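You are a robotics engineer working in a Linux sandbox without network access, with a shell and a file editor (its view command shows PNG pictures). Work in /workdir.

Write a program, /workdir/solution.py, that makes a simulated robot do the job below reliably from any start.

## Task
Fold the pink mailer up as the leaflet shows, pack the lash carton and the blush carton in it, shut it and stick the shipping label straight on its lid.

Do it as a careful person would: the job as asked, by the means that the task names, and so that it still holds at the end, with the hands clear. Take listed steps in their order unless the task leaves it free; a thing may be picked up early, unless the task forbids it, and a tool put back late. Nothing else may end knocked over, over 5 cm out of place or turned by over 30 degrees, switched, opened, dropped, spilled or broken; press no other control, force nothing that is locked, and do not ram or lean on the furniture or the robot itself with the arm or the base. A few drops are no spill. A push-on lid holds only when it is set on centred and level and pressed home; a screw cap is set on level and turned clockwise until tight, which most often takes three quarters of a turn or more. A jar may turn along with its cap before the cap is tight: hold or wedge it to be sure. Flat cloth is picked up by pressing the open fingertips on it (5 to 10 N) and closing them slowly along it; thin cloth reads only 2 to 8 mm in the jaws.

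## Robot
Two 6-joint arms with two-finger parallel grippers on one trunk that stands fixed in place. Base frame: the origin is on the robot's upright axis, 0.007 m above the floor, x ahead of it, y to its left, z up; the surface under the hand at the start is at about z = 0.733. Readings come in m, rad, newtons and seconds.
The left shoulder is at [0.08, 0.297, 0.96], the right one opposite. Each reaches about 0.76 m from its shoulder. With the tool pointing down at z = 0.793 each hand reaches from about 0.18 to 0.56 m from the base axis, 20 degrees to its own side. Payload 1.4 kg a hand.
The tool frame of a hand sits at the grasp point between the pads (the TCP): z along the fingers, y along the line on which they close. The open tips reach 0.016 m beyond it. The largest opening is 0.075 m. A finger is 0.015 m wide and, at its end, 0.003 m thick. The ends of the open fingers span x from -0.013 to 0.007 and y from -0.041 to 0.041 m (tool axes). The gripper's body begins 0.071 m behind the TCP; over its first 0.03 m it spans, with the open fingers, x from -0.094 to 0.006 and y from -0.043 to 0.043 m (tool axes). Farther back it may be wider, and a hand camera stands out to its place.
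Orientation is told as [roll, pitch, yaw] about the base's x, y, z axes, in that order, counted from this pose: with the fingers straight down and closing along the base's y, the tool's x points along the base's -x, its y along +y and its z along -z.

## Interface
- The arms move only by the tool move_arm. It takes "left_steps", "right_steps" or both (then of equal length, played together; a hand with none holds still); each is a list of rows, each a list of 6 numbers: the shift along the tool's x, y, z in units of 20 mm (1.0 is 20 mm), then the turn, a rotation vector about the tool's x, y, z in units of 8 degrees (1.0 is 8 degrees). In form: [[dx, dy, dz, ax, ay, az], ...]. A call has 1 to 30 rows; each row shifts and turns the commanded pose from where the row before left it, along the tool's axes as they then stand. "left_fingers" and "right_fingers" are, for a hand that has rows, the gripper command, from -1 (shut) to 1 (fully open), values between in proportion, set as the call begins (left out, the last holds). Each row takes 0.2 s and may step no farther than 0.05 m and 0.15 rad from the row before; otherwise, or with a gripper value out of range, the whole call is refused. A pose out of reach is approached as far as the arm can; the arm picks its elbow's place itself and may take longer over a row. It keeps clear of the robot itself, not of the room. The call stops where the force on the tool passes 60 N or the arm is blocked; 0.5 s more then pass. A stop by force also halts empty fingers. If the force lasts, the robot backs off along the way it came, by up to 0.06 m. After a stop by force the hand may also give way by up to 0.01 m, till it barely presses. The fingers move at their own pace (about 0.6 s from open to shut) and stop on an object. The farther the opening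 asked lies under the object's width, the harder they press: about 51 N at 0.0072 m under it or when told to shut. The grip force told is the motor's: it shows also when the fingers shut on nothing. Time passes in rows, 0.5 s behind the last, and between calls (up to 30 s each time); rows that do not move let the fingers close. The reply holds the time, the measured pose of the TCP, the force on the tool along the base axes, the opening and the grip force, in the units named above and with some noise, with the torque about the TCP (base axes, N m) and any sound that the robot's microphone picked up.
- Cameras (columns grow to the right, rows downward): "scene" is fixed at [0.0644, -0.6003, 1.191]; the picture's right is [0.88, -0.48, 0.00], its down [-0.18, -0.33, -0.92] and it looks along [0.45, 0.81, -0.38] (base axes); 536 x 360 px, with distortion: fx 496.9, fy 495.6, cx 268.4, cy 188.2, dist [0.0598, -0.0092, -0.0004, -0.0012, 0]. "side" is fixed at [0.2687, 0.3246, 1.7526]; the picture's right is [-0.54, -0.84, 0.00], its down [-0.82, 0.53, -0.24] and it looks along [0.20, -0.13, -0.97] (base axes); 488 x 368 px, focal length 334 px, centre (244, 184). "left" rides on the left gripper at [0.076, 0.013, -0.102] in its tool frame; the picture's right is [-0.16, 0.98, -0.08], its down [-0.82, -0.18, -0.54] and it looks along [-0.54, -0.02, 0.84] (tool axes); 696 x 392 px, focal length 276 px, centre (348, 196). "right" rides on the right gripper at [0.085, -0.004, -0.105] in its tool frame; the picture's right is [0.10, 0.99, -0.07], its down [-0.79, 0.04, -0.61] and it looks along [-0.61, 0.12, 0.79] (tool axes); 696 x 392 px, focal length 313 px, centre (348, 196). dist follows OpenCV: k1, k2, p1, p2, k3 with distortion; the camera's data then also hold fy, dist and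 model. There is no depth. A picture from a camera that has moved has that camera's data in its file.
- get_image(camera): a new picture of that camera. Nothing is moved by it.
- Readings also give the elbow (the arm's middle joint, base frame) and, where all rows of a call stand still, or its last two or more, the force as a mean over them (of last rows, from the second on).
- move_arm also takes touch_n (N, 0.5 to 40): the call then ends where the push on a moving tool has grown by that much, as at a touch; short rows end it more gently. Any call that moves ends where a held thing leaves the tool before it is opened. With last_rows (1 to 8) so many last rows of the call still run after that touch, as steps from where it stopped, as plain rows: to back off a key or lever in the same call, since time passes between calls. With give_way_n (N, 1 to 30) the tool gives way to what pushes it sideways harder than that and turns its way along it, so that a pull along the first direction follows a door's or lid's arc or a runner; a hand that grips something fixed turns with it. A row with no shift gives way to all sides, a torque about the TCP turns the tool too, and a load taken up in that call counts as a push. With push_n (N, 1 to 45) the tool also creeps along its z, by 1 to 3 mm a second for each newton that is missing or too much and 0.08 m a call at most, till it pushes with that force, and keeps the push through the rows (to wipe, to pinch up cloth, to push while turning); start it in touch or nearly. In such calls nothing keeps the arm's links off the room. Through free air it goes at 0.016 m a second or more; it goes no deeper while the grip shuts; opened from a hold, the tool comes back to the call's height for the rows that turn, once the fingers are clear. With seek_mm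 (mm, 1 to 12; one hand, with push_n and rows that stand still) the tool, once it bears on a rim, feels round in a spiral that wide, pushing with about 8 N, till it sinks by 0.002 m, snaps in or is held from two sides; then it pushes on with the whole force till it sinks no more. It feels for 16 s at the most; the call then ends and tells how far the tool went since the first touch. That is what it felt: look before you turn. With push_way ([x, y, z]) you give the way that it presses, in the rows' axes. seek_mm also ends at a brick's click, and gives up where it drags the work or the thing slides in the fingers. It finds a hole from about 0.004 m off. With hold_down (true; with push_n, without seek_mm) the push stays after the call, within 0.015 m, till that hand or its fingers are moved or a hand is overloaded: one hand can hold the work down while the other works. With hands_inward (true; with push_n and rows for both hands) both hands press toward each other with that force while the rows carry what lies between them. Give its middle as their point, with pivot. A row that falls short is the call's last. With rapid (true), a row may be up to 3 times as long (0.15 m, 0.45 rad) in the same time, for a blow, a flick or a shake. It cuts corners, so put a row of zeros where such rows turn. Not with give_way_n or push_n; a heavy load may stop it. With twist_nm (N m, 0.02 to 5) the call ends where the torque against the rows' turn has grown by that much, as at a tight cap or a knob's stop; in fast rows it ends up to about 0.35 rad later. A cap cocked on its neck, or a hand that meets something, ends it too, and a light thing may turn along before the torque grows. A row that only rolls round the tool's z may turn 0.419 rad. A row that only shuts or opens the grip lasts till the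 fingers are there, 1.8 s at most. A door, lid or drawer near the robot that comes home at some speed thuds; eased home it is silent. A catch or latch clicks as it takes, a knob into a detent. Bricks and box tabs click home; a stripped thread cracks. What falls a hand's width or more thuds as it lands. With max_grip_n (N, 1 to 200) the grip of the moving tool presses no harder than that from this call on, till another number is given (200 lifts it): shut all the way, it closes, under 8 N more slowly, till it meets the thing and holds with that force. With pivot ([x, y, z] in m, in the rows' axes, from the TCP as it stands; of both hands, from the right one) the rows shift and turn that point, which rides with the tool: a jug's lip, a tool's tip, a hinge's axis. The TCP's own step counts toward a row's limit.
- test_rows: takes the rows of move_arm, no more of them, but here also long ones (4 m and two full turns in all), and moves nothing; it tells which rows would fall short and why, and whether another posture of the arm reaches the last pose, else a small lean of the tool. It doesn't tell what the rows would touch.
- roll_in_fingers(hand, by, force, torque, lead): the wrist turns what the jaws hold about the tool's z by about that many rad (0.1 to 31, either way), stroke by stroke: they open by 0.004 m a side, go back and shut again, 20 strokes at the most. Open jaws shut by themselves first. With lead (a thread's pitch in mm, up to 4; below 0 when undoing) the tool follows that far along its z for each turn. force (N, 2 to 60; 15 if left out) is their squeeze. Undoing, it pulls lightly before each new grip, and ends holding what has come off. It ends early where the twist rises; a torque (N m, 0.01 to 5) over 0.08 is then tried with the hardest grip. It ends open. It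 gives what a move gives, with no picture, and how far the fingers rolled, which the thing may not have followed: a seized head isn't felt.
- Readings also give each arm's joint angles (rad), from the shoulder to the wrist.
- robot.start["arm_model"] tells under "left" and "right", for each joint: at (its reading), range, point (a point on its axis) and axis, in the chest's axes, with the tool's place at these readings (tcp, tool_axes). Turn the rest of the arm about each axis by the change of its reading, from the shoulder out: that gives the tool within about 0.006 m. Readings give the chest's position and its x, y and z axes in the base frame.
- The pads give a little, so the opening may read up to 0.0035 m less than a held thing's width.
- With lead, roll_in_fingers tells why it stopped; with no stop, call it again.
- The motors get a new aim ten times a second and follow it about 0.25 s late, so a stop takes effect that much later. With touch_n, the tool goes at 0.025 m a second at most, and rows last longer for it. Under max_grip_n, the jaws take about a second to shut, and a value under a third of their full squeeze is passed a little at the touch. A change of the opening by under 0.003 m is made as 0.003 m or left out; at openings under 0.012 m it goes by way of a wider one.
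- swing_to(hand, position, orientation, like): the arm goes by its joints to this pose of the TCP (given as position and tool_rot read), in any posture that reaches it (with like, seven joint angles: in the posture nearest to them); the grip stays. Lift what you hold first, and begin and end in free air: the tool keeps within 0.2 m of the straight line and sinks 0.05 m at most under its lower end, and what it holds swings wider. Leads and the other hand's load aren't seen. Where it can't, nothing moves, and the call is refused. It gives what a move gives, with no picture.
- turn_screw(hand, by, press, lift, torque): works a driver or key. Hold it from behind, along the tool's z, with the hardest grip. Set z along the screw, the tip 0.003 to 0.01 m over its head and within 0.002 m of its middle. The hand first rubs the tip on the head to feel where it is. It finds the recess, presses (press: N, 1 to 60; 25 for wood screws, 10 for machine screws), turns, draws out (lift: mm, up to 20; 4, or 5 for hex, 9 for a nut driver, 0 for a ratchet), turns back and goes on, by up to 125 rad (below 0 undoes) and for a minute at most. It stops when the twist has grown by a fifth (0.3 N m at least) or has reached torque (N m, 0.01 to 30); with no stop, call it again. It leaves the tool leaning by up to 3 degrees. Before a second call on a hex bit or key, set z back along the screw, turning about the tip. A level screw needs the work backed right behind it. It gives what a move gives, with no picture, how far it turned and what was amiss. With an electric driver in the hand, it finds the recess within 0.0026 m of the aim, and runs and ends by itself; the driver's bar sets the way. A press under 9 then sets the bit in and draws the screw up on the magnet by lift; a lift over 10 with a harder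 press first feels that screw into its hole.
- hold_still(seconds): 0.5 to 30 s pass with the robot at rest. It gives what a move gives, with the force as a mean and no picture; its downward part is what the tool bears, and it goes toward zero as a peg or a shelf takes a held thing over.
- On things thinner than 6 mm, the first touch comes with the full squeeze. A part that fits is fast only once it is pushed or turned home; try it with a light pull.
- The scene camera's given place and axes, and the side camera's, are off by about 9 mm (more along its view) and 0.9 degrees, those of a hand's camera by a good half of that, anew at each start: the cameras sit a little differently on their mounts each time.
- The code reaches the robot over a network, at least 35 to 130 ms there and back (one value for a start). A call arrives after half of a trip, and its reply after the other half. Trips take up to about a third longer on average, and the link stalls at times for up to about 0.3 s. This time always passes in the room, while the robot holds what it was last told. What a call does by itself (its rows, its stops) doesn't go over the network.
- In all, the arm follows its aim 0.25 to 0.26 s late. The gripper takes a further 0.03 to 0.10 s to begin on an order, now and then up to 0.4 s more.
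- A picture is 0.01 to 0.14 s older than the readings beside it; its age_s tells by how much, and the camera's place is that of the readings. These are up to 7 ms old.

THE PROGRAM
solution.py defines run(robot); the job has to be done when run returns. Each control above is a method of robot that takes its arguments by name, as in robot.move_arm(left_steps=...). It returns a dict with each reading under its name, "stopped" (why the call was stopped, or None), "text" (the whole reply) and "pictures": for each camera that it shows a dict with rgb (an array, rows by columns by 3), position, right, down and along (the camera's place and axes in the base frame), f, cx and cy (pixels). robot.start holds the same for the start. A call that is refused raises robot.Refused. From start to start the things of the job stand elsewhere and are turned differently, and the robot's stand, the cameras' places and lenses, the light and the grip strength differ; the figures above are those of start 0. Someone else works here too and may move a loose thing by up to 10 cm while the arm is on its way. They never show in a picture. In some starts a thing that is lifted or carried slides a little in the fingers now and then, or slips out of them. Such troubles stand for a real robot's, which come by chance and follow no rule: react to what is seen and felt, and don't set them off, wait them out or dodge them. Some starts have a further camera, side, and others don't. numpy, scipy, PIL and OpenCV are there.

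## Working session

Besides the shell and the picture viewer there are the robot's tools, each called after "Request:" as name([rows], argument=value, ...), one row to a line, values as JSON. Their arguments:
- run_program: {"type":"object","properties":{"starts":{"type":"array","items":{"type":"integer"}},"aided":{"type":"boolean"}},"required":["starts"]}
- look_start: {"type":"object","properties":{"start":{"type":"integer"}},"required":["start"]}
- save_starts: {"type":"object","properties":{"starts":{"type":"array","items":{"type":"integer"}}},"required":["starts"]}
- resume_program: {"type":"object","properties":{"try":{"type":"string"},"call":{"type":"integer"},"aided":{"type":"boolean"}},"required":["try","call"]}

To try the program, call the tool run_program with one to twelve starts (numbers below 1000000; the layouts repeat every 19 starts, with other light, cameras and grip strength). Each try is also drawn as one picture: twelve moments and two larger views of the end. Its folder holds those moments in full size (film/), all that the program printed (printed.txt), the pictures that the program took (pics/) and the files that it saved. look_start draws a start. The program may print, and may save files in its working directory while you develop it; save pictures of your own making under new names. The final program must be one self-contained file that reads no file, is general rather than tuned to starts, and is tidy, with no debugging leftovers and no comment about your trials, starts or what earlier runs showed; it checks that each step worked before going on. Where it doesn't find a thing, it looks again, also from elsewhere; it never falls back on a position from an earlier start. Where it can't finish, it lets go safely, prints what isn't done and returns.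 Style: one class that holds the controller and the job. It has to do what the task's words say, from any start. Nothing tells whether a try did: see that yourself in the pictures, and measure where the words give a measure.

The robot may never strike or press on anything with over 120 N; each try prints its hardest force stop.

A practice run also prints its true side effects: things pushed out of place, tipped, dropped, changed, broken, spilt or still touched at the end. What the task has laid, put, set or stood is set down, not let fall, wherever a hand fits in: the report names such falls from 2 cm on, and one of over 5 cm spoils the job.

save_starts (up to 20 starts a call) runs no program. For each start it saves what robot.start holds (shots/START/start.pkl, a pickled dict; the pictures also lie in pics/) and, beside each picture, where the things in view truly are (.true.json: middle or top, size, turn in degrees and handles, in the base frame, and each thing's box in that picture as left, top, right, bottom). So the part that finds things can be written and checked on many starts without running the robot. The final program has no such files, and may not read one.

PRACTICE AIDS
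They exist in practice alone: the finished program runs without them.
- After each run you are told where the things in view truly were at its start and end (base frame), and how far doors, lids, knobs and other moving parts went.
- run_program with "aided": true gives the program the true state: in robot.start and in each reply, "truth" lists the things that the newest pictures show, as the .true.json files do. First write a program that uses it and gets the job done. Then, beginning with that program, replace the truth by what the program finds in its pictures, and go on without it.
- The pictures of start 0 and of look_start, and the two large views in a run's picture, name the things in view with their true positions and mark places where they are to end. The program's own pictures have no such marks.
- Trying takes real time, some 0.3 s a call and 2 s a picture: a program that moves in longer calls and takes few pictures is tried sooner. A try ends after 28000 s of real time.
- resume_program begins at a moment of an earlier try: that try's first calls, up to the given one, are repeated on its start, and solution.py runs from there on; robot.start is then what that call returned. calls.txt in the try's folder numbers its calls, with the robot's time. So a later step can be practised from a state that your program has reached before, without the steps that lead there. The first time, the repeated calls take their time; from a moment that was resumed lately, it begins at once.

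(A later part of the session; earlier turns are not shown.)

```bash
cd /workdir && cat src/f_lid.py src/f_pack.py src/g_label.py dev/e10.py dev/chain.py; cat b.sh m.sh f.sh s.sh
```

```text
    # ---------------------------------------------------------------- the lid

    def aside(self, hand):
        """A path point beside the tray from which the hand can go in clear of the open lid."""
        return self.near(hand, (-180, -50, 120), slant(40, 0), (-1, -0.4, 0))

    def turned(self, hand):
        """A path point beside the tray, half way round from aside to the hand's pose at the wing."""
        return self.near(hand, (-190, 20, 130), slant(45, 0))

    def hold_front_wall(self, hand):
        point = lambda lift=12, press=0: self.on_front_wall(hand, 90, (0, 0, -press), lift=lift, x=-47, lean=40, draw=0)
        self.move(fingers={hand: 30}, speed=200, **{hand: [self.aside(hand), point(70), point()]})
        self.grip(hand)
        self.move(**{hand: [point(press=12.5)]}); status(self, "hold", hand)

    def leave_front_wall(self, hand):
        self.let_go(hand, (0, 0, 60), 30)
        self.move(speed=200, **{hand: [self.aside(hand)]})

    def behind_wing(self, hand, lid, angle, push=0, gap=3, radius=41, width=66, y=168, pitch=0.0):
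        """The path point at which a hand's open jaws are astride the wing, with the rear finger on its outside."""
        frame = folded({"back": 90, "lid": lid + 2.5 * push * np.cos(angle * DEG), "left wing": angle})["left wing"]
        force = frame[:3, :3] @ [-push * max(0, 0.4 - angle / 200) * (radius > 0), 0, push]
        return self.near(hand, carry(frame, (-87.2 - radius, y + angle / 12, -gap)), slant(42, 0) + [0, pitch, 0], (1, 0, 0), force, (0, width / 2, 0))

    def raise_lid(self, hand):
        """Pushes the lid upright from behind."""
        lid = self.angles["lid"]
        point = lambda angle, push, gap, radius=-12: self.behind_wing(hand, angle, 0, push, gap, radius, y=190, pitch=0.15)
        self.move(fingers={hand: 66}, speed=200, **{hand: [self.turned(hand), point(lid, 0, 22, 70), point(lid, 0, 22)]}); status(self, "at", hand)
        self.move(speed=100, **{hand: [point(lid / 2, 3, 3), point(0, 4, 3), point(7, 4, 3)]}); status(self, "pushed", hand)
        self.move(**{hand: [point(0, 0, 20), point(0, 0, 22, 80)]}); status(self, "off", hand)

    def fold_wing(self, hand):
        """Pushes a wing round with one finger and squeezes it on the lid, so that it springs back to square."""
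        point = lambda *args: self.behind_wing(hand, self.angles["lid"], *args)
        self.move(fingers={hand: 66}, speed=200, **{hand: [self.turned(hand), point(0, 0, 22, 85), point(0, 0, 20)]}); status(self, "at", hand); snap(self, "t")
        self.move(speed=100, **{hand: [point(a, 4) for a in (15, 40, 65, 90)]}); status(self, 90, hand); snap(self, "t")
        self.move(speed=100, **{hand: [point(a, 3) for a in (115, 135)]}); status(self, 135, hand); snap(self, "t f")
        self.move(fingers={hand: 0}, squeeze=200, **{hand: [point(a, 0, 2, 38, w) for a, w in ((135, 50), (145, 26), (170, 10), (170, 10))]}); status(self, 170, hand); snap(self, "t")
        self.move(fingers={hand: 66}, **{hand: [point(170, 0, 2, 38, 10), point(150, 0, 2, 34, 36), point(120, 0, 2, 34, 66), point(80, 0, 40, 34, 66), self.turned(hand), self.aside(hand)]}); status(self, "off", hand)

    def fold_tuck(self, hand):
        def point(angle, lid, back=0):
            along = slant(90, -65)
            return self.near(hand, (-55, 258, CARD / 2) - back * along, along, (-1, 0, 0), on=folded({"back": 90, "lid": lid, "tuck": angle})["tuck"])
        lid = self.angles["lid"]
        self.move(fingers={hand: 36}, speed=200, **{hand: [self.near(hand, (-170, 10, 220), slant(35, 10), (-1, 0, 0)), self.near(hand, (-115, 56 - 2.7 * lid, 215), slant(30, 0), (-1, 0, 0)), point(0, lid)]}); status(self, "at", hand)
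        self.grip(hand)
        self.move(**{hand: [point(a, -5) for a in (20, 45, 70, 92)]}); status(self, 90, hand)
        self.move(**{hand: [point(70, -3), point(45, 0)]}); status(self, 45, hand)
        self.move(fingers={hand: 36}, **{hand: [point(45, 0, back) for back in (0, 0, 50)]}); status(self, "off", hand)
        self.angles.update(lid=0, tuck=44)

    def shut_lid(self, hand):
        """Takes the corner of lid and tuck between the jaws, swings it in behind the front wall and presses the lid home."""
        def point(panel, radius, lid, tuck, pitch, width, press, gap=0, push=0):
            place = carry(folded({"back": 90, "lid": lid, "tuck": tuck})[panel], (-20, 229.2 + radius, -gap))
            return self.near(hand, place, slant(pitch, 90) + [0.42, 0, 0], (-1, 0, 0), (0, push, -press), (0, np.sign(radius) * width / 2, 0))
        on_tuck = lambda lid, tuck, pitch, press, push=0, gap=0: point("tuck", 46, lid, tuck, pitch, 66, press, gap, push)
        on_lid = lambda lid, pitch, width, press, gap=0: point("lid", -34, lid, 0, pitch, width, press, gap)
        other, lid, tuck = OTHER[hand], self.angles["lid"], self.angles["tuck"]
        behind = lambda x=-55, y=64.5, z=40, push=0: self.near(other, (x, y, z), slant(42, 0), push=(0, -push, 0))
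        self.move(fingers={other: 0}, speed=200, **{other: [behind(-150, 75, 80), behind(y=75), behind()]})
        self.settle(other); status(self, "behind", other)
        self.move(fingers={hand: 66}, **{hand: [point("tuck", 75, lid, tuck, 25, 66, 0, 20), on_tuck(lid, tuck, 20, 0, gap=12)]}); self.settle(hand); status(self, "over", hand)
        self.move(speed=80, **{hand: [on_tuck(6, 55, 15, 2), on_tuck(8, 72, 10, 4, 0.5), on_tuck(6, 88, 5, 6, 2.2)], other: [behind(), behind(), behind(push=0.8)]}); status(self, 88, hand)
        self.move(speed=80, **{hand: [on_tuck(5, 100, -3, 6.5, 3), on_tuck(5, 112, -8, 6.5, 3)], other: [behind(push=1.2)]}); status(self, "bent", hand); snap(self, "L", 1.2, (0, 0, 120))
        self.move(fingers={hand: 44}, squeeze=200, **{hand: [on_lid(10, -10, 44, 3)] * 2, other: [behind()]}); status(self, "grip", hand); snap(self, "L", 1.2, (0, 0, 120))
        self.move(speed=80, **{hand: [on_lid(a, a - 20, 44, 5) for a in (20, 35, 50)]}); status(self, 50, hand); snap(self, "L", 1.2, (0, 0, 120))
        self.move(speed=80, **{hand: [on_lid(a, a - 20, 44, 5) for a in (60, 68)]}); status(self, 68, hand); snap(self, "L", 1.2, (0, 0, 120))
        self.move(fingers={hand: 48}, **{hand: [on_lid(70, 12, 48, 4.5)]}); status(self, 70, hand); snap(self, "L", 1.2, (0, 0, 120))
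        self.move(fingers={hand: 70}, **{hand: [on_lid(72, 0, 70, 4.5)]}); status(self, 72, hand); snap(self, "L", 1.2, (0, 0, 120))
        self.move(speed=60, **{hand: [on_lid(91, 10, 70, 8)]}); status(self, "shut", hand)
        self.note(self.robot.hold_still(seconds=7)); status(self, "held", hand)
        self.move(**{hand: [on_lid(91, 10, 70, 0, gap) for gap in (0, 70)]}); status(self, "off", hand)


    # ---------------------------------------------------------------- the cartons

    def on_carton(self, frame, grasp, up=0, press=0):
        """The path point for the left hand that has a carton in its jaws; grasp tells its lean and place along it."""
        return spot(frame, (grasp[1], 0, 8 + up), aimed(slant(grasp[0], 0), (-1, 0, 0)), (0, 0, -press))

    def choose_grasp(self, name):
        """The carton's frame, turned so that the fingers lean along its x, and the grasp that suits the arm best."""
        frame, size = self.cartons[name]
        other, other_size = self.cartons["blush" if name == "lash" else "lash"]

        def merit(option):
            turned, (lean, along), short = option
            fingers = np.c_[carry(turned, [(along, side * (size[1] / 2 + 15), 0) for side in (-1, 1)]), [8, 8]]
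            return (min(self.ease("left", *(self.on_carton(*option[:2], up) for up in (0, 40))),
                        15 + block_gap(fingers, other, np.r_[other_size / 2, 20])) - abs(lean - 18) / 2 - short)

        return max(((frame @ level_pose(0, 0, 0, yaw * DEG), (lean, 8 - short - 0.55 * (size[0] - size[1])), short)
                    for yaw in range(0, 360, 180 if name == "lash" else 90)
                    for lean in range(0, 49, 6) for short in (0, 16)), key=merit)[:2]

    def pick_carton(self, name):
        """Lifts a carton a little off the table; gives the grasp, or None if the jaws don't hold it."""
        size = self.find_carton(name)[1]
        frame, grasp = self.choose_grasp(name)
        self.move(fingers={"left": min(75, size[1] + 24)}, speed=200, left=[self.on_carton(frame, grasp, up) for up in (50, 25)])
        self.settle("left", within=2); status(self, f"over {grasp}", "left")
        self.move(speed=80, left=[self.on_carton(frame, grasp)])
        self.grip("left", 8); status(self, "grip", "left")
        if not self.holds(name):
            self.move(fingers={"left": 75}, left=[self.on_carton(frame, grasp)] * 3)
        self.move(left=[self.on_carton(frame, grasp, 32)]); status(self, "up", "left")
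        return grasp if self.holds(name) else None

    def holds(self, name):
        return -9 < self.opening("left") - self.cartons[name][1][1] < 7

    def set_carton_down(self, name, frame, grasp, way):
        """Carries the held carton along path points and sets it down at a frame; tells whether it stayed in the jaws."""
        for point in way:
            self.move(left=[point])
            if not self.holds(name):
                self.cartons[name] = (pose((*self.tip("left")[:2, 3], self.table)), self.cartons[name][1])
                return False
        self.move(speed=40, left=[self.on_carton(frame, grasp, 2), self.on_carton(frame, grasp, 0, 1)]); status(self, "down", "left")
        self.cartons[name] = (frame, self.cartons[name][1])
        self.move(fingers={"left": self.opening("left") + 10}, left=[self.on_carton(frame, grasp, up) for up in (0, 0, 0, 85)])
        return True

    def park_carton(self, name, grasp):
        """Sets the held carton down where it is out of the way and easy to take again."""
        size, here = self.cartons[name][1], self.tip("left")[:3, 3]

        def merit(frame):
            points = self.on_carton(frame, grasp), self.on_carton(frame, (18, grasp[1]))
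            return min(self.room_for(name, frame, size), self.ease("left", *points)) - np.linalg.norm(frame[:3, 3] - here) / 100

        frame = max((level_pose(x, y, self.table, np.arctan2(y - 300, x - 60))
                     for x in range(280, 620, 20) for y in range(240, 620, 20)), key=merit)
        return self.set_carton_down(name, frame, grasp, [self.on_carton(frame, grasp, 32)])

    def clear_room(self):
        """Moves the cartons that lie where the blank is going to be."""
        for _ in range(5):
            name = min(CARTONS, key=lambda key: self.room_for(key, *self.cartons[key]))
            if self.room_for(name, *self.cartons[name]) > -12:
                break
            grasp = self.pick_carton(name)
            if grasp:
                self.park_carton(name, grasp)

    def pack_carton(self, name, x, slide):
        """Lays a carton in the tray at x, coming in by slide farther left; tells whether it got there."""
        grasp = self.pick_carton(name)
        if grasp and grasp[0] > 24:
            self.park_carton(name, grasp)
        if not grasp or grasp[0] > 24:
            return False
        way = [self.on_carton(self.box @ pose((*place, CARD)), grasp, up) for *place, up in (
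            (-220, -10, 40), (-170, -10, 78), (x - slide, 2, 78), (x - slide, 2, 6))]
        packed = self.set_carton_down(name, self.box @ pose((x, 2, CARD)), grasp, way)
        self.move(speed=200, left=[self.shifted("left", (0, 0, max(0, 95 - self.place_of("left")[2]))), way[1]])
        return packed

    def lean_lid_back(self, hand):
        """Bends the open lid back, which makes room for the wrist over the tray."""
        def point(angle, push=0, gap=4):
            frame = folded({"back": 90, "lid": angle})["lid"]
            return self.near(hand, carry(frame, (-45, 205, CARD + gap)), (0.25, 0.55, -1), (-1, 0, 0), frame[:3, :3] @ [0, 0, -push])
        self.move(fingers={hand: 0}, speed=200, **{hand: [self.aside(hand), point(self.angles["lid"], gap=25)]})
        self.move(speed=100, **{hand: [point(a, 3.5) for a in (0, -20, -40, -50, -60, -60)]}); status(self, "back", hand)
        self.move(**{hand: [point(-20), point(0, gap=20), self.aside(hand)]}); status(self, "off", hand)

    # ---------------------------------------------------------------- the label

    def on_label(self, frame, dip, rake, back=0, up=0):
        """The path point at which the right hand has the label's near end between its jaws."""
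        tilt = turn(0, -dip * DEG)
        return spot(frame, (0, -29.5 - back, up), aimed(tilt @ slant(90, 90 + rake), tilt @ slant(90, rake)))

    def on_top(self, x, y, up, press=0):
        return self.near("left", (x, y, LID_TOP + up), slant(25, 0), (-1, 0, 0), (0, 0, -press))

    def take_label(self):
        """Pinches the label's free end and peels it off the feeder; gives its frame on the lid and the grasp's rake."""
        self.find_label()

        def merit(option):
            lid, dip, rake = option
            points = [self.on_label(self.label, dip, rake, 28), self.on_label(lid, 18, rake, 22, 4)]
            return min(self.ease("right", *points), 12) - (dip + abs(rake)) / 6

        lid, dip, rake = max(((self.box @ level_pose(0, 0, LID_TOP, yaw), dip, rake) for yaw in (0, np.pi)
                              for dip in (25, 35, 45, 55) for rake in range(-60, 61, 15)), key=merit)
        point = lambda *args: self.on_label(self.label, dip, rake, *args)
        self.move(fingers={"right": 26}, speed=200, right=[point(20, 75), point(30, 40), point(28)])
        self.settle("right"); status(self, f"before {dip} {rake} {merit((lid, dip, rake)):.0f}", "right")
        self.move(speed=60, right=[point()])
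        self.settle("right", within=2)
        self.grip("right"); status(self, "grip", "right")
        self.move(speed=60, right=[point(10, 70)])
        return lid, rake

    def lay_label(self, lid, rake):
        """Lines the held label up over the lid by the left camera, lays it on and presses it down."""
        point = lambda *args: self.on_label(lid, 18, rake, *args)
        self.move(fingers={"left": 75}, speed=120, right=[point(0, 70), point(-2, 40)],
                  left=[self.near("left", (-28, 12, 165), slant(8, 0), (-1, 0, 0))])
        self.settle("right"); status(self, "above", "right")
        self.look("left")
        self.move(fingers={"left": 0}, speed=50, right=[point(-2, 26), point(1, 14), point(3, 4)], left=[self.goal["left"]]); status(self, "down", "right")
        self.move(speed=100, left=[self.on_top(0, 15 * np.sign(lid[0, 1]), *step) for step in ((15,), (0,), (0, 8), (0, 8))]); status(self, "press", "left", "right")
        self.move(fingers={"right": 14}, speed=40, right=[point(3, 8)] * 3 + [point(24, 9)]); status(self, "out", "right")
        self.move(right=[point(22, 60), (self.box @ pose((110, 0, 0)) @ invert(self.box) @ point(22, 70)[0], SLACK)]); status(self, "away", "right")
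        self.move(speed=100, left=[self.on_top(0, 15 * np.sign(lid[0, 1]), up) for up in (0, 12)] + [
            self.on_top(x, y, *step) for x, y in ((0, -10), (-14, -30), (20, -30), (20, 30), (-14, 30))
            for step in ((12,), (0,), (0, 6), (0, 6), (0,), (12,))]); status(self, "dabbed", "left")
def relocate(j):
    for c in ([*j.fixed_eye,*SIDE] if not j.robot.rep else ['scene']): j.look(c)
    j.look('side' if 'side' in j.fixed_eye else 'scene'); status(j,'seen'); j.box=j.gauge@true_box(j.robot.T); j.box[2,3]=j.table; j.angles.update(true_angles(j.robot.T))
def true_pose(j,n):
    t=j.robot.T[n]; return j.gauge@level_pose(*np.array(t['centre'])*1e3,t['yaw']*DEG)
def cartons(j,rel=True):
    j.look('side' if 'side' in j.fixed_eye else 'scene')
    for n in('lash carton','blush carton','shipping label'):
        F=(invert(j.gauge@true_box(j.robot.T)) if rel else BASE)@true_pose(j,n); dprint('   ',n,F[:3,3].round(),round(yaw_of(F)/DEG),j.robot.T[n]['tilt'],end='')
    dprint()
CORNER={1:(257,559,4),2:(385,634,-12),3:(213,540,9),6:(375,487,-11),8:(197,513,14),12:(463,549,-15),17:(404,635,-11),18:(397,494,-10)}
def fake(j):
    def fc(self,n):
        F=true_pose(self,n+' carton'); F[2,3]=self.table; self.look_from(left=self.pointing('left',F[:3,3],95)); self.cartons[n]=F,np.array(self.robot.T[n+' carton']['size'][:2])*1e3; return self.cartons[n]
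    MailerJob.find_carton=fc; MailerJob.find_label=lambda s:s.look_from(right=s.pointing('right',s.label[:3,3],80))
    if j.corner is None:
        j.label=true_pose(j,'shipping label'); j.middle=np.clip(j.box[1,3],-100,100); x,y,a=CORNER.get(int(j.robot.opt.get('n',9)),(200,680,0)); j.corner=level_pose(x,y,j.table,a*DEG)
        for n in CARTONS: F=true_pose(j,n+' carton'); F[2,3]=j.table; j.cartons[n]=F,np.array(j.robot.T[n+' carton']['size'][:2])*1e3
def until(j,action,done,tries=3):
    for i in range(tries):
        action(); relocate(j)
        if done(): return
        dprint('RETRY')
    raise RuntimeError('step failed')
def steps(j):
    A=j.angles
    ears=lambda h:[until(j,lambda:j.fold_ear(h,w),lambda:A[f'{h} {w} ear']>50) for w in('back','front')]
    def plan():
        j.find_label(); j.plan_places(); dprint({k:v[:2,3].round().tolist() for k,v in j.places.items()},j.corner[:2,3]); j.clear_room(); cartons(j,False)
    yield 'room',plan
    yield 'placed',j.bring_blank
    def front():
        j.move(speed=250,**{h:[j.stand_by(h)] for h in SIDE}); j.bend_back_wall(j.places['walls'])
    yield 'ajar',front
    yield 'front',j.raise_front_wall
    yield 'back',j.raise_back_wall
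    yield 'poseR',lambda:(j.take_lid(),j.move(fingers={"right": 20}, right=[j.on_front_wall('right',66, back=back) for back in (0, 0, 60)] + [j.stand_by("right", -70)]),j.carry_box('left',j.places['right']),j.bear_down('left',j.on_lid_corner('left',84,2,12.5)))
    yield 'crease',lambda:j.crease_front_wall('right')
    yield 'rears',lambda:(ears('right'),j.right_front_wall('right'))
    yield 'rlift',lambda:(j.bear_down('left',j.on_lid_corner('left',86,3,12.5,1.5)),j.lift_side('right'))
    yield 'rside',lambda:j.roll_side('right')
    def swap():
        j.grip('right')
        j.move(fingers={'left':30},left=[j.shifted('left',(0,0,0))]*2+[j.shifted('left',(-90,0,30)),j.near('left',(-260,-30,170),slant(25,20),slant(90,-110))]); status(j,'free','right')
        j.carry_box('right',j.places['left']); j.bear_down('right',j.near('right',(-95,2,10),(0,0.7,-1),push=(0,0,-12.5),at=(O('hx',-55),2,10)))
    yield 'swap',swap
    yield 'lears',lambda:ears('left')
    yield 'llift',lambda:j.lift_side('left')
    yield 'lside',lambda:j.roll_side('left')
    yield 'tray',lambda:(j.leave_side('left'),j.leave_side('right'),j.move(**{h:[j.stand_by(h)] for h in SIDE}))
    yield 'ridges',lambda:[j.press_ridge(h) for h in SIDE]
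    yield 'lean',lambda:(j.hold_front_wall('right'),j.lean_lid_back('left'),j.leave_front_wall('right'))
    yield 'lash',lambda:(j.move(right=[j.near('right',(-260,-80,150),slant(20,25),slant(90,-120))]),any(j.pack_carton('lash',25,0) for _ in range(4)),cartons(j))
    yield 'blush',lambda:(any(j.pack_carton('blush',-51,8) for _ in range(4)),cartons(j))
    yield 'wing1',lambda:(j.hold_front_wall('right'),j.raise_lid('left'),relocate(j),j.fold_wing('left'),j.leave_front_wall('right'))
    yield 'wing2',lambda:(j.hold_front_wall('left'),j.fold_wing('right'))
    yield 'tuck',lambda:(j.fold_tuck('right'),j.leave_front_wall('left'))
    yield 'shut',lambda:(j.shut_lid('right'),j.move(speed=200,left=[j.shifted('left',(-40,10,0)),j.shifted('left',(-90,10,100)),j.stand_by('left')],right=[j.stand_by('right')]))
    yield 'label',lambda:(j.lay_label(*j.take_label()),j.move(speed=200,**{h:[j.stand_by(h)] for h in SIDE}),cartons(j))
def make_tray(j):
    j.move(speed=250,**{h:[j.stand_by(h)] for h in SIDE}); r=j.robot.rep
    for i,k in enumerate(r.names):
        if k not in('lid','tuck') and 'wing' not in k: r.d.qpos[r.q[i]]=np.pi/2; r.relax[i]=9
    r.play(.3); j.note(j.robot.hold_still(seconds=.5)); relocate(j); keep(j,'tray')
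LOWB=[]
def experiment(j,tag):
    if j.robot.rep: fake(j)
    if tag is None:
        v=j.calibrate(); j.gauge=j.box@invert(true_box(j.robot.T)); j.look_round(v); keep(j,'cal'); tag='cal'
    if j.robot.opt.get('tray'): make_tray(j); tag='tray'
    todo=list(steps(j)); names=[t for t,_ in todo]
    for t,f in todo[names.index(tag)+1 if tag in names else 0:][:int(j.robot.opt.get('k',K))]:
        f(); t in ('front','lears') or relocate(j); keep(j,t); A=j.angles
        if not dict(back=A['back']>70,rlift=A['right outer']>28,llift=A['left outer']>28,rside=A['right inner']>80,lside=A['left inner']>80,shut=A['lid']>80).get(t,1): return dprint('FAILED',t)
        if j.robot.opt.get('low') and LOWB:
            B=np.array(LOWB); LOWB.clear(); dprint('LOW',t,*[(B[(B[:,:2]@d+B[:,3]).argmax()]).round() for d in unit([(1,-1),(1,0),(1,1),(.3,1)])])
#!/bin/bash
# b.sh K : dev build that runs K steps
cd /workdir; K=$1 ./build.sh dev/e10.py dev/chain.py
#!/bin/bash
cd /workdir; ./build.sh dev/e10.py dev/chain.py && python3 rep.py "$@" | sed 's/[LR].tip>floor:[12].//; s/box. *-*0 -*0 -*0. -*0//' | cut -c1-400
#!/bin/bash
# compact log filter
grep -v "\] seen" | sed -E 's/ F\[[^]]*\]//g; s/[LR]\.(tip|pad)>[a-z_]*:[0-9]+ ?//g; s/R.slider>right_top:[0-9]+//; s/ [rl](be|fe|iw|ow|wt)=(8[6-9]|9[0-4])//g; s/ l(be|fe)=(1.|2[0-5])\b//g' | tr -s ' ' | cut -c1-${W:-190}
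#!/bin/bash
# summary of the last real run
./last.sh | grep -E "^##|seen|!|Error|==|\{'flat|carton |$1" | tr -s ' ' | cut -c1-${W:-170} | sed -z 's/\n== state/ ==/g'
```

```bash
cd /workdir && cat src/c_calib.py src/c_see.py; cat dev/devlib.py; cat dev/chain.py | head -5; cat build.sh sw.py
```

```text
    # ---------------------------------------------------------------- finding the blank, calibrating on it

    def top_view(self, view, image, height, scale=5):
        """An image laid out on a level plane: rows run along base x from 0, columns along y from -800."""
        x, y = np.mgrid[0:1000:scale, -800:800:scale]
        pixels, depth = project(view, np.stack([x, y, np.full(x.shape, height)], -1))
        return sample(image, pixels), in_view(view, pixels, depth)

    def spot_blank(self, view):
        """The pose at which the flat blank's shape best fits a view, and the contrast of that fit."""
        pink, seen = self.top_view(view, log_pink(view["rgb"]), self.table)
        seen &= self.top_view(view, view["rgb"].max(2), self.table)[0] > 90
        if not seen.any():
            return np.eye(4), 0.0
        pink = (np.clip(pink - np.percentile(pink[seen], 30), 0, 0.4) - 0.17) * seen
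        x, y, yaw, contrast = match_shape(pink, OUTLINE)
        return level_pose(x, y, self.table, yaw), contrast

    def trace_blank(self, view, blank, reaches=(30, 18, 10, 6, 4, 3), leeway=30):
        """Follows the flat blank's outline in a view.

        Gives the camera's pose in the blank's frame, with a matrix that weighs small changes of it, or None.
        """
        points, ways = along_edges(OUTLINE, 4)
        start, shift = invert(blank) @ view["eye"], np.zeros(6)
        scale = np.array([1, 1, 1, 0.004, 0.004, 0.004])
        pink, lit = log_pink(view["rgb"]), view["rgb"].max(2) > 80
        for reach in reaches:
            eye = start @ nudge(shift * scale)
            pixels, depth = project(view, points, eye)
            normals = unit(project(view, points + ways, eye)[0] - pixels)[:, ::-1] * [-1, 1]
            offset, height = strongest_step(pink, lit, pixels, normals, reach)
            found = in_view(view, pixels, depth) & (height > 0.12)
            if found.sum() < 90:
                return None
            targets, across = (pixels + offset[:, None] * normals)[found], normals[found]

            def misfit(x):
                moved = project(view, points[found], start @ nudge(x * scale))[0]
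                return np.r_[((moved - targets) * across).sum(1) / max(0.5, reach / 6), x / leeway]

            fit = least_squares(misfit, shift, loss="cauchy", max_nfev=15)
            shift = fit.x
            if reach == 6:
                bench = np.median(sample(view["rgb"], (targets + 5 * across)[None])[0], 0)
                pink = cv2.GaussianBlur(np.float32(view["rgb"] @ ([1, -2, 1] / bench)), (0, 0), 0.7)
        if (np.abs(fit.fun) < 1.5).sum() < max(90, 0.65 * found.sum()):
            return None
        spread = np.linalg.inv(fit.jac.T @ fit.jac) * 9 + np.eye(6) * 0.5
        return start @ nudge(shift * scale), np.linalg.cholesky(np.linalg.inv(spread)).T / scale

    def finger_ends(self, hand, views):
        """The open fingers' ends: their places in the tool's frame and their pixels in the hand's camera."""
        light = np.max([view["rgb"].mean(2) for view in views], 0).astype(np.float32)
        self.unhidden[hand] = ndimage.binary_erosion(light > 95, iterations=3, border_value=1)
        ends, pixels = [], []
        for side in (-1, 1):
            end = np.array([6.3, side * (self.opening(hand) / 2 + 1.4), 15.5])
            guess, root = project(views[0], [end, end - [6, 0, 20]], self.mount[hand])[0]
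            ahead = unit(guess - root)
            u, v = np.mgrid[-45:30:0.25, -35:35:0.25]
            patch = guess + u[..., None] * ahead + v[..., None] * ahead[::-1] * [-1, 1]
            values = sample(light, patch)
            labels, count = ndimage.label(values < (np.percentile(values, 1) + np.median(values)) / 2)
            if count:
                finger = labels == 1 + np.argmax(np.bincount(labels.ravel())[1:])
                far = u[finger].max()
                ends.append(end)
                pixels.append(guess + far * ahead + v[finger & (u > far - 2)].mean() * ahead[::-1] * [-1, 1])
        return np.array(ends), np.array(pixels)

    def solve_arms(self, sights, fingers):
        """Fits both arms' errors, the hand cameras' mounts and the blank's pose to the traced views."""
        prior = np.r_[np.array([0.6, 0.8, 0.8, 2, 1, 3, 0.2, 0.5, 0.5]) * DEG, 2, 2, 2, 4, 4, 4, [0.5 * DEG] * 3]
        usual = np.r_[np.zeros(6), np.array([0.1, 0.7, 0.7]) * DEG, np.zeros(9)]
        start = self.box

        def unpack(x):
            arms = {hand: usual + prior * part for hand, part in zip(SIDE, x[4:].reshape(2, -1))}
            return start @ level_pose(*x[:3], x[3] / 200), arms

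        def misfit(x):
            blank, arms = unpack(x)
            out = [x[4:]]
            for hand, values in arms.items():
                mount = self.mount[hand] @ nudge(values[12:])
                for view, (eye, weights) in sights[hand]:
                    gap = invert(blank @ eye) @ true_tool(hand, view["joints"], values[:12]) @ mount
                    out.append(weights @ np.r_[gap[:3, 3], to_rotvec(gap[:3, :3])])
                ends, pixels = fingers[hand]
                out.append((project(view, ends, mount)[0] - pixels).ravel() / 0.5)
            return np.concatenate(out)

        fit = least_squares(misfit, np.zeros(40), max_nfev=6)
        fit = least_squares(misfit, fit.x, loss="soft_l1", f_scale=2, max_nfev=8)
        self.box, arms = unpack(fit.x)
        self.table = self.box[2, 3]
        for hand, values in arms.items():
            self.errors[hand], self.mount[hand] = values[:12], self.mount[hand] @ nudge(values[12:])
            joints = arm_joints(hand, self.aim[hand])[0] - self.trim[hand]
            self.goal[hand] = (true_tool(hand, joints, self.errors[hand]) @ pose(TIP), SLACK)

    def hover(self, hand, x, y, height, roll=0, pitch=0, yaw=0, middle=0.0):
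        """A path point over the table, given for the left hand and mirrored about y = middle for the right."""
        side = SIDE[hand]
        return spot(BASE, (x, middle + side * y, self.table + height), hand_rot(side * roll, pitch, side * yaw))

    def calibrate(self):
        """Looks at the flat blank from several poses of each hand and calibrates arms and cameras on it."""
        blank, contrast = self.spot_blank(self.look("scene"))
        middle = np.clip(blank[1, 3], -100, 130) if contrast > 0.1 else 0.0
        views, sights = {hand: [] for hand in SIDE}, {hand: [] for hand in SIDE}
        for sideways in (middle, middle - 80 * np.sign(middle + 0.1)):
            for place in SURVEY:
                self.move(fingers={hand: 75 for hand in SIDE}, speed=220,
                          **{hand: [self.hover(hand, *place, middle=sideways)] for hand in SIDE})
                for hand in SIDE:
                    view = self.look(hand)
                    views[hand].append(view)
                    blank, contrast = self.spot_blank(view)
                    traced = self.trace_blank(view, blank) if contrast > 0.07 else None
                    if traced:
                        sights[hand].append((view, traced))
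            guesses = np.array([view["eye"] @ invert(eye) for hand in SIDE for view, (eye, _) in sights[hand]])
            if len(guesses):
                ends = guesses[:, :3] @ [0, 250, 0, 1]
                typical = guesses[np.linalg.norm(ends[:, None] - ends, axis=2).sum(1).argmin()]
                self.box = level_pose(*typical[:3, 3], yaw_of(typical))
                for hand in SIDE:
                    sights[hand] = [(view, traced) for view, traced in sights[hand] if np.linalg.norm(
                        (self.box @ traced[0] - view["eye"])[:3, 3]) < 60]
            if min(map(len, sights.values())) >= 5:
                break
        else:
            raise RuntimeError("the flat mailer was not found")
        self.solve_arms(sights, {hand: self.finger_ends(hand, views[hand]) for hand in SIDE})
        self.middle = np.clip(self.box[1, 3], -100, 100)
        return views

    # ---------------------------------------------------------------- the table and the loose things

    def learn_colours(self, views):
        """Notes how the table and the flat blank look to the camera that took these views."""
        points, ways = along_edges(OUTLINE, 8)
        found = {12: [], -12: []}
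        for view in views:
            for out in found:
                pixels, depth = project(view, carry(self.box, points + out * np.cross(ways, (0, 0, 1))))
                colours = sample(log_colour(view["rgb"]), pixels[None])[0]
                found[out] += list(colours[in_view(view, pixels, depth) & (colours.max(1) > 4.6)])
        self.colours[views[0]["name"]] = [np.median(c - np.mean(c, 1)[:, None], 0) + np.median(c) for c in found.values()]

    def hues(self, view):
        """How much redder, bluer and brighter than the table each pixel is, in logs."""
        red, green, blue = np.moveaxis(log_colour(view["rgb"]) - self.colours[view["name"]][0], 2, 0)
        return red - green, blue - green, green

    def align_camera(self, view):
        """Corrects a fixed camera's pose on the flat blank; a camera that doesn't see it well is left unused."""
        blank, contrast = self.spot_blank(view)
        if np.linalg.norm(carry(blank, (0, 250, 0)) - carry(self.box, (0, 250, 0))) > 80:
            blank = self.box
        traced = self.trace_blank(view, blank, (10, 6, 4, 3), 5)
        if traced:
            view["eye"] = self.fixed_eye[view["name"]] = self.box @ traced[0]
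            self.learn_colours([view])

    def mosaic(self, views, images, height, darkest=70):
        """The mean of images, one for each view, laid out at a height over the table; and how many views saw each place."""
        total, count = 0, 0
        for view, image in zip(views, images):
            layers, seen = self.top_view(view, np.dstack([image, view["rgb"].max(2)]).astype(np.float32), self.table + height)
            seen &= layers[..., -1] > darkest
            total, count = total + layers[..., :-1] * seen[..., None], count + seen
        return np.float32(total / np.maximum(count, 1)[..., None]), count

    def find_table(self, views):
        """Finds the table's near left corner; the frame there has x along the left edge and y to the left."""
        colour, count = self.mosaic(views, (np.dstack(self.hues(view)) * [3, 3, 1] for view in views), 0)
        colour[(count == 0) | (colour[..., 0] > 0.3)] = np.nan

        def steps(yaw, places, axis):
            """The typical change of colour across each line of a turned grid."""
            x, y = np.tensordot(turn(2, yaw)[:2, :2], places, 1)
            values = np.moveaxis(sample(colour, np.dstack([y + 800, x]) / 5), axis, 0)
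            return np.linalg.norm(np.median(np.nan_to_num(values[3:] - values[:-3]), 1), axis=1)

        near = {yaw: steps(yaw, np.mgrid[80:420:5, -450:450:10], 0) for yaw in np.arange(-35, 36) * DEG}
        yaw = max(near, key=lambda key: near[key].max())
        ahead = 90 + 5 * near[yaw].argmax()
        left = steps(yaw, np.mgrid[ahead + 20:ahead + 400:10, 250:900:5], 1)
        self.corner = level_pose(0, 0, self.table, yaw) @ pose((ahead, 255 + 5 * left.argmax() if left.max() > 0.12 else 800, 0))

    def table_margin(self, points):
        """How far the outermost of the points lies inside the table's near and left edges."""
        return (carry(invert(self.corner), points)[..., :2] * [1, -1]).min()

    def carton_pixels(self, view, name):
        """The pixels of a carton's own colour, and those of the yellow stripe that both cartons have."""
        red, blue, _ = self.hues(view)
        own = (blue > 0.45) & (red > 0.12) & (blue - red > 0.17) if name == "lash" else (red > 0.25) & (blue < -0.2)
        return own & (view["rgb"].max(2) > 45), (blue < -0.3) & (red > -0.05)

    def spot_carton(self, views, name):
        """Roughly where a carton lies on the table, or None."""
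        votes, count = self.mosaic(views, (self.carton_pixels(view, name)[0] for view in views), 12)
        votes = cv2.blur(votes[..., 0] * np.minimum(count, 4) ** 0.25, (9, 9))[:165, 100:]
        row, col = np.unravel_index(votes.argmax(), votes.shape)
        return pose((5 * row, 5 * col - 300, self.table)) if votes.max() > 0.3 else None

    def measure_carton(self, view, name, about):
        """A carton's frame (x along it, on its underside) and size, if a hand's view shows it whole near a frame."""
        own, stripe = self.carton_pixels(view, name)
        whole = cv2.morphologyEx(np.uint8(own | stripe), cv2.MORPH_CLOSE, np.ones((7, 7), np.uint8))
        whole = cv2.morphologyEx(whole, cv2.MORPH_OPEN, np.ones((3, 3), np.uint8))
        labels, count = ndimage.label(whole)
        sizes = np.bincount(labels[own], minlength=count + 1)[1:]
        for index in np.argsort(-sizes)[:(sizes > 150).sum()]:
            hull = cv2.convexHull(np.argwhere(labels == index + 1)[:, ::-1].astype(np.float32))[:, 0]
            area, footprint = cv2.intersectConvexConvex(
                *(np.float32(on_plane(view, hull, about[2, 3] + z)) for z in (0, CARTON_HEIGHT)))
            if area > 1000 and in_view(view, hull, np.inf, 1).all():
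                (x, y), size, angle = cv2.minAreaRect(footprint)
                frame = level_pose(x, y, about[2, 3], (angle + 90 * (size[1] > size[0])) * DEG)
                size = np.sort(size)[::-1]
                if np.abs(size / CARTONS[name] - 1).max() < 0.2 and np.linalg.norm((frame - about)[:2, 3]) < 160:
                    return frame, size
        return None

    def trace_label(self, views, frame, reaches=(12, 6, 3), hidden=-12):
        """Fits the label's frame, within its plane, to its edges beyond y = hidden; None if they aren't there."""
        points, ways = along_edges(LABEL, 3)
        for view in views:
            view.update(image=np.minimum(3 * self.hues(view)[2], 1.5), usable=self.unhidden[view["name"]])

        def moved(x):
            return frame @ level_pose(10 * x[0], 10 * x[1], 0, 0.2 * x[2])

        def choose(view, x):
            here, ahead = (project(view, carry(moved(x), p))[0] for p in (points, points + ways))
            return unit(ahead - here)[:, ::-1] * [-1, 1], points[:, 1] > hidden

        x, fitted, shown = follow_edges(views, lambda x: carry(moved(x), points * (1 + x[3] / 100)), choose, 4, reaches)
        return moved(x) if fitted.sum() > max(30, 0.7 * shown.sum()) else None

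    def spot_label(self, view):
        """The frame of the label on its dark feeder, with y toward the feeder's back, if a hand's view shows it."""
        light = (self.hues(view)[2].clip(-1, 0.1) + 0.2) * self.unhidden[view["name"]]
        light, seen = self.top_view(view, np.float32(light), self.table + FEEDER_HEIGHT)
        x, y, yaw, contrast = match_shape((light * seen)[:150, :160], LABEL * 0.9, [(-35, 5), (35, 5), (35, 65), (-35, 65)])
        frame = level_pose(x, y, self.table + FEEDER_HEIGHT, yaw)
        steep = unit(view["eye"][:3, 3] - frame[:3, 3])[2] > 0.5
        return self.trace_label([view], frame) if contrast > 0.5 and steep and frame[0, 1] > 0.2 else None

    def pointing(self, hand, target, distance):
        """A path point at which the fingers point at a place, which puts it in clear sight of the hand's camera."""
        heading = np.arctan2(target[1] - 300 * SIDE[hand], target[0] - 60) / DEG
        options = [(spot(BASE, target - distance * slant(lean, heading), aimed(slant(lean, heading), -slant(90, heading))), lean)
                   for lean in range(-10, 61, 7)]
        return max(options, key=lambda option: self.ease(hand, option[0]) - abs(option[1] - 11) / 3)[0]

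    def look_from(self, **points):
        """Takes hands, with open jaws, to path points; gives their cameras' views from there."""
        self.move(fingers=dict.fromkeys(points, 75), speed=220, **{hand: [point] for hand, point in points.items()})
        return [self.look(hand) for hand in points]

    def sight_carton(self, name, views):
        """Notes where the views show a carton; tells whether they do."""
        rough = self.spot_carton(views, name)
        if rough is not None:
            nearest = sorted(views, key=lambda view: np.linalg.norm((view["eye"] - rough)[:2, 3]))
            found = (self.measure_carton(view, name, rough) for view in nearest)
            self.cartons[name] = next(filter(None, found), (rough, CARTONS[name]))
        return rough is not None

    def look_round(self, views):
        """Adds to the hands' views until the table, both cartons and the label are found; aligns the fixed cameras."""
        for hand in SIDE:
            self.learn_colours(views[hand])
        for index, place in enumerate(ROUNDS):
            for view in self.look_from(**{hand: self.hover(hand, *place, self.middle) for hand in SIDE}):
                views[view["name"]].append(view)
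            for camera in set(self.fixed_eye) - set(self.colours):
                self.align_camera(self.look(camera))
            label = self.spot_label(views["right"][-1])
            self.label = self.label if label is None else label
            if index and all([self.sight_carton(name, views["left"]) for name in CARTONS]) and self.label is not None:
                return self.find_table(views["left"] + views["right"])
        raise RuntimeError("the label or a carton was not found")

    def find_carton(self, name):
        """Looks at a carton from close above, searching for it if it isn't where it was last seen."""
        for place in (None, None, *ROUNDS):
            if place and not self.sight_carton(name, self.look_from(left=self.hover("left", *place, self.middle))):
                continue
            for distance in (95, 150, 95):
                before = self.cartons[name][0]
                views = self.look_from(left=self.pointing("left", before[:3, 3], distance))
                found = self.measure_carton(views[0], name, before)
                if found:
                    self.cartons[name] = found
                    if np.linalg.norm((found[0] - before)[:2, 3]) < 40:
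                        return found
                elif not self.sight_carton(name, views) and distance > 100:
                    break
        raise RuntimeError(f"the {name} carton was not found")

    def find_label(self):
        """Looks at the label from close above, searching for it if it isn't where it was last seen."""
        for place in (None, None, *ROUNDS):
            if place:
                label = self.spot_label(*self.look_from(right=self.hover("right", *place, self.middle)))
                if label is None:
                    continue
                self.label = label
            label = self.spot_label(*self.look_from(right=self.pointing("right", self.label[:3, 3], 80)))
            if label is not None:
                before, self.label = self.label, label
                if np.linalg.norm((label - before)[:2, 3]) < 30:
                    return
        raise RuntimeError("the label was not found on its feeder")


# ======================= development only =======================
import pickle, time, os, sys, traceback
np.set_printoptions(precision=1,suppress=True,linewidth=220)
_f=None; _p=print
def dprint(*a,**k):
    global _f
    if not os.path.basename(os.getcwd())[:3].isdigit(): return _p(*a,**k)
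    if _f is None: _f=open('out.txt','w')
    _p(*a,**k,file=_f,flush=True)
class Rec:
    def __init__(s,robot):
        s.rep=None; s.opt={}; s.r=robot; s.start=robot.start; s.Refused=robot.Refused; s.log=[('start',{},robot.start,None)]; s.job=None; s.n=0; s.T={}; s.upd(robot.start)
    def upd(s,r):
        s.fresh={t['name']:t for t in r.get('truth') or []}; s.T.update(s.fresh)
    def __getattr__(s,name):
        def f(**k):
            r=getattr(s.r,name)(**k); s.n+=1; s.upd(r); q=dict(r); q['n']=s.n
            if q.get('pictures') and not s.rep: q['pictures']={c:{**p,'rgb':cv2.imencode('.png',p['rgb'])[1]} for c,p in q['pictures'].items()}
            s.log.append((name,k,q,pickle.dumps({a:getattr(s.job,a,None) for a in('aim','goal','box','angles')}) if s.job else None))
            e=[l for l in r['text'].split('\n') if l and not l.startswith(('left_','right_','chest','time','taken')) and 'joints allow' not in l]
            if e and name!='test_rows': dprint('   !',s.n,r.get('time'),e)
            return r
        return f
    def save(s): pickle.dump(s.log,open('log.pkl','wb'))
TRUE_NAME={k:'pink mailer '+{'front':'front wall','back':'back wall','tuck':'tuck flap'}.get(k,k).replace('outer','outer wall').replace('inner','inner wall').replace('top','wall top').replace('wing','lid wing') for k in PANELS if k!='floor'}
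def true_angles(T): return {k:T[n]['now'] for k,n in TRUE_NAME.items() if n in T}
BENT={}
def bent(j,h,g):
    a=np.linalg.norm(to_rotvec(g[:3,:3]))/DEG
    if a>2: BENT[h[0]]=max(BENT.get(h[0],0),round(a))
def snap(j,*a,**k):
    if j.robot.rep: j.robot.rep.snap(*a,**k)
def short(n): return ''.join(w[0] for w in n.split()[2:])
def true_box(T):
    m=T['pink mailer']; y=m['yaw']*DEG
    for n in('outer wall',):
        a,b=T.get('pink mailer right '+n),T.get('pink mailer left '+n)
        if a and b and 'pivot' in a: d=np.array(a['pivot'])-b['pivot']; y=np.arctan2(d[1],d[0])
    return level_pose(*(np.array(m['centre'])*1e3-[0,0,1.35]),y)
def status(j,tag='',*hands):
    R=j.robot; s=f'[{R.n} {j.reading["time"]}] {tag}'
    for h in hands: s+=f' {h[0]}{(j.box[:3,:3].T@(j.tip(h)-j.goal[h][0])[:3,3]).round()+0} F{(j.box[:3,:3].T@j.force(h)).round()} w{j.opening(h):.1f}'
    if 'pink mailer' in R.fresh and j.box is not None:
        d=invert(j.box)@getattr(j,'gauge',BASE)@true_box(R.fresh); s+=f' box{d[:3,3].round()} {yaw_of(d)/DEG:.0f}'+(f' tilt{R.fresh["pink mailer"]["tilt"]}' if R.fresh["pink mailer"]["tilt"] else '')
    s+=' '+' '.join(f"{short(n)}={t['now']:.0f}" for n,t in sorted(R.fresh.items()) if 'now' in t and abs(t['now'])>2.5)
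    if BENT: s+=f' BENT{BENT}'; BENT.clear()
    if R.rep: s+=' | '+' '.join(f'{k}:{f:.0f}'.replace(' ','_') for k,f in R.rep.touch.items() if f>.3); R.rep.touch={}
    dprint(s.replace('.  ',' ').replace('. ',' ').replace('.]',']').replace('  ',' '))
def keep(j,tag):
    d={k:v for k,v in j.__dict__.items() if k not in('robot',)}; d['reading']={k:v for k,v in d['reading'].items() if k!='pictures'}
    if j.robot.rep: return j.robot.opt.get('nokeep') or pickle.dump((j.robot.rep.state(),d),open(f'/workdir/st/{tag}.pkl','wb'))
    pickle.dump((j.robot.n,tag,d),open(f'state_{j.robot.n}_{tag}.pkl','wb')); dprint('== state',j.robot.n,tag)
def make_job(robot):
    """fresh job, or the kept state that matches a resumed moment"""
    import glob
    R=Rec(robot)
    if robot.start.get('time',1)==0: j=MailerJob(R); R.job=j; return j,None
    st=robot.start; late=st['text'].startswith('taken')
    if late: st=robot.hold_still(seconds=.5)
    for f in sorted(glob.glob('/workdir/runs/*/state_*.pkl'),reverse=True):
        n,tag,d=pickle.load(open(f,'rb')); r=d['reading']
        if f.split('/')[-2].split('_')[1]==os.getcwd().split('_')[-1] and abs(r['time']-st['time'])<.25+3*late and all(np.abs(np.array(r[k])-st[k]).max()<.003 for k in('left_position','right_position')):
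            j=MailerJob.__new__(MailerJob); j.__dict__.update(d); upgrade(j); j.robot=R; j.reading=st; R.job=j; R.n=n; dprint('resumed',f); return j,tag
    raise Exception('no state '+str({k:v for k,v in st.items() if k in ('time','left_position','right_position')}))
def rpy(r,p,y): return Rotation.from_euler('xyz',[r,p,y],degrees=True).as_matrix()@DOWN
def run(robot):
    j,tag=make_job(robot)
    try: experiment(j,tag)
    except Exception: dprint(' <'.join(f'{f.name}:{f.lineno}' for f in traceback.extract_tb(sys.exc_info()[2])[:0:-1]),repr(sys.exc_info()[1])[:150])
    finally: j.robot.save()
def replay(run):
    """job (from the run's or its parent's kept state) and its views"""
    import glob
    L=pickle.load(open(run+'/log.pkl','rb')); fs=sorted(glob.glob(run+'/state_*.pkl'),key=lambda f:int(f.split('state_')[1].split('_')[0]))
    first=open(run+'/out.txt').readline()
    if first.startswith('resumed'): fs=[first.split()[1]]
    j=MailerJob.__new__(MailerJob); j.__dict__.update(pickle.load(open(fs[0],'rb'))[2]); V=[]; T={}
    for name,k,r,st in L:
        if 'left_position' in r: j.reading=r
        if st: j.__dict__.update(pickle.loads(st))
        fresh={t['name']:t for t in r.get('truth') or []}; T={**T,**fresh}
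        if name=='get_image':
            c=k['camera']; v=dict(r['pictures'][c],name=c,n=r['n'],T=T,fresh=fresh,reading=j.reading,box=j.box,angles=getattr(j,'angles',None)); v['rgb']=cv2.imdecode(v['rgb'],1)
            if c in SIDE: v.update(joints=j.read_joints(c),eye=j.tool(c)@j.mount[c])
            else: v['eye']=j.fixed_eye[c]
            V.append(v)
    return j,V,L
def dirn(lean,az): return np.array([np.sin(lean*DEG)*np.cos(az*DEG),np.sin(lean*DEG)*np.sin(az*DEG),-np.cos(lean*DEG)])
def upgrade(j):
    if not hasattr(j,'load'): j.load={h:SLACK for h in SIDE}; j.goal={h:(g[0],SLACK) for h,g in j.goal.items()}
def contacts(j):
    import mujoco
    r=j.robot.rep; f=np.zeros(6); o=[]
    for i in range(r.d.ncon):
        mujoco.mj_contactForce(r.m,r.d,i,f); a,b=sorted(r.gn[x] for x in r.d.contact.geom[i])
        if f[0]>.2 and (a[1]!='.' or 1): o.append(f'{a}/{b}{carry(invert(j.box),r.d.contact.pos[i]*1e3).round()}{j.box[:3,:3].T@r.d.contact.frame[i].reshape(3,3).T@f[:3]}')
    dprint('      ',*o)
OPT={}
def O(k,v): return OPT.get(k,v)
def moments(j):
    r=j.robot.rep; d=r.d; m=r.m
    dprint({k:(round(d.qfrc_passive[m.jnt_dofadr[r.j[i]]],2),round(d.qpos[r.q[i]]/DEG),round(r.peak[i]/DEG)) for i,k in enumerate(r.names) if k in('back','lid','front','left wing')})
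    for i,h in enumerate(SIDE): dprint(h,j.read_joints(h)/DEG,np.round(d.actuator_force[8*i:8*i+6]*10),j.trim[h]/DEG)
LOWB=[]
def experiment(j,tag):
    if j.robot.rep: fake(j)
    if tag is None:
        v=j.calibrate(); j.gauge=j.box@invert(true_box(j.robot.T)); j.look_round(v); keep(j,'cal'); tag='cal'
#!/bin/bash
# build.sh exp.py : dev build ; build.sh : final
cd /workdir
if [ -n "$1" ]; then cat src/[a-y]_*.py dev/devlib.py $@ > solution.py; echo "K=${K:-99}" >> solution.py; cat src/[a-y]_*.py dev/devlib.py > lib.py; else cat src/*.py > solution.py; fi
python3 -m py_compile solution.py
"""sw.py state 'regex' common... -- variant1 -- variant2 ; a variant is k=v words, values may be lists a,b"""
import sys,io,re,itertools,contextlib,multiprocessing as mp,rep
def one(a):
    tag,pat,o,lab=a; b=io.StringIO()
    with contextlib.redirect_stdout(b): rep.trial(None if tag=='-' else tag,nokeep=1,**o)
    out=[]
    for l in b.getvalue().split('\n'):
        if re.search(pat,l) or 'Error' in l:
            l=re.sub(r'^\[.*?\] ','',l); l=re.sub(DROP,'',l); out.append(re.sub(' +',' ',l).replace('[ ','[').strip())
    return lab+' :: '+' ; '.join(out)
import os
DROP=os.environ.get('DROP',r' F\[.*?\]|\|.*| [lr](be|fe|iw|ow|wt|lw)=-?\d+')
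if __name__=='__main__':
    tag,pat,*w=sys.argv[1:]; ks=[x.split('=') for x in w]; jobs=[]
    for c in itertools.product(*[v.split(',') for k,v in ks]):
        jobs.append((tag,pat,{k:float(x) for (k,v),x in zip(ks,c)},' '.join(x for (k,v),x in zip(ks,c) if ',' in v)))
    with mp.Pool(2) as p:
        for r in p.imap(one,jobs): print(r[:int(os.environ.get('W',220))])
```

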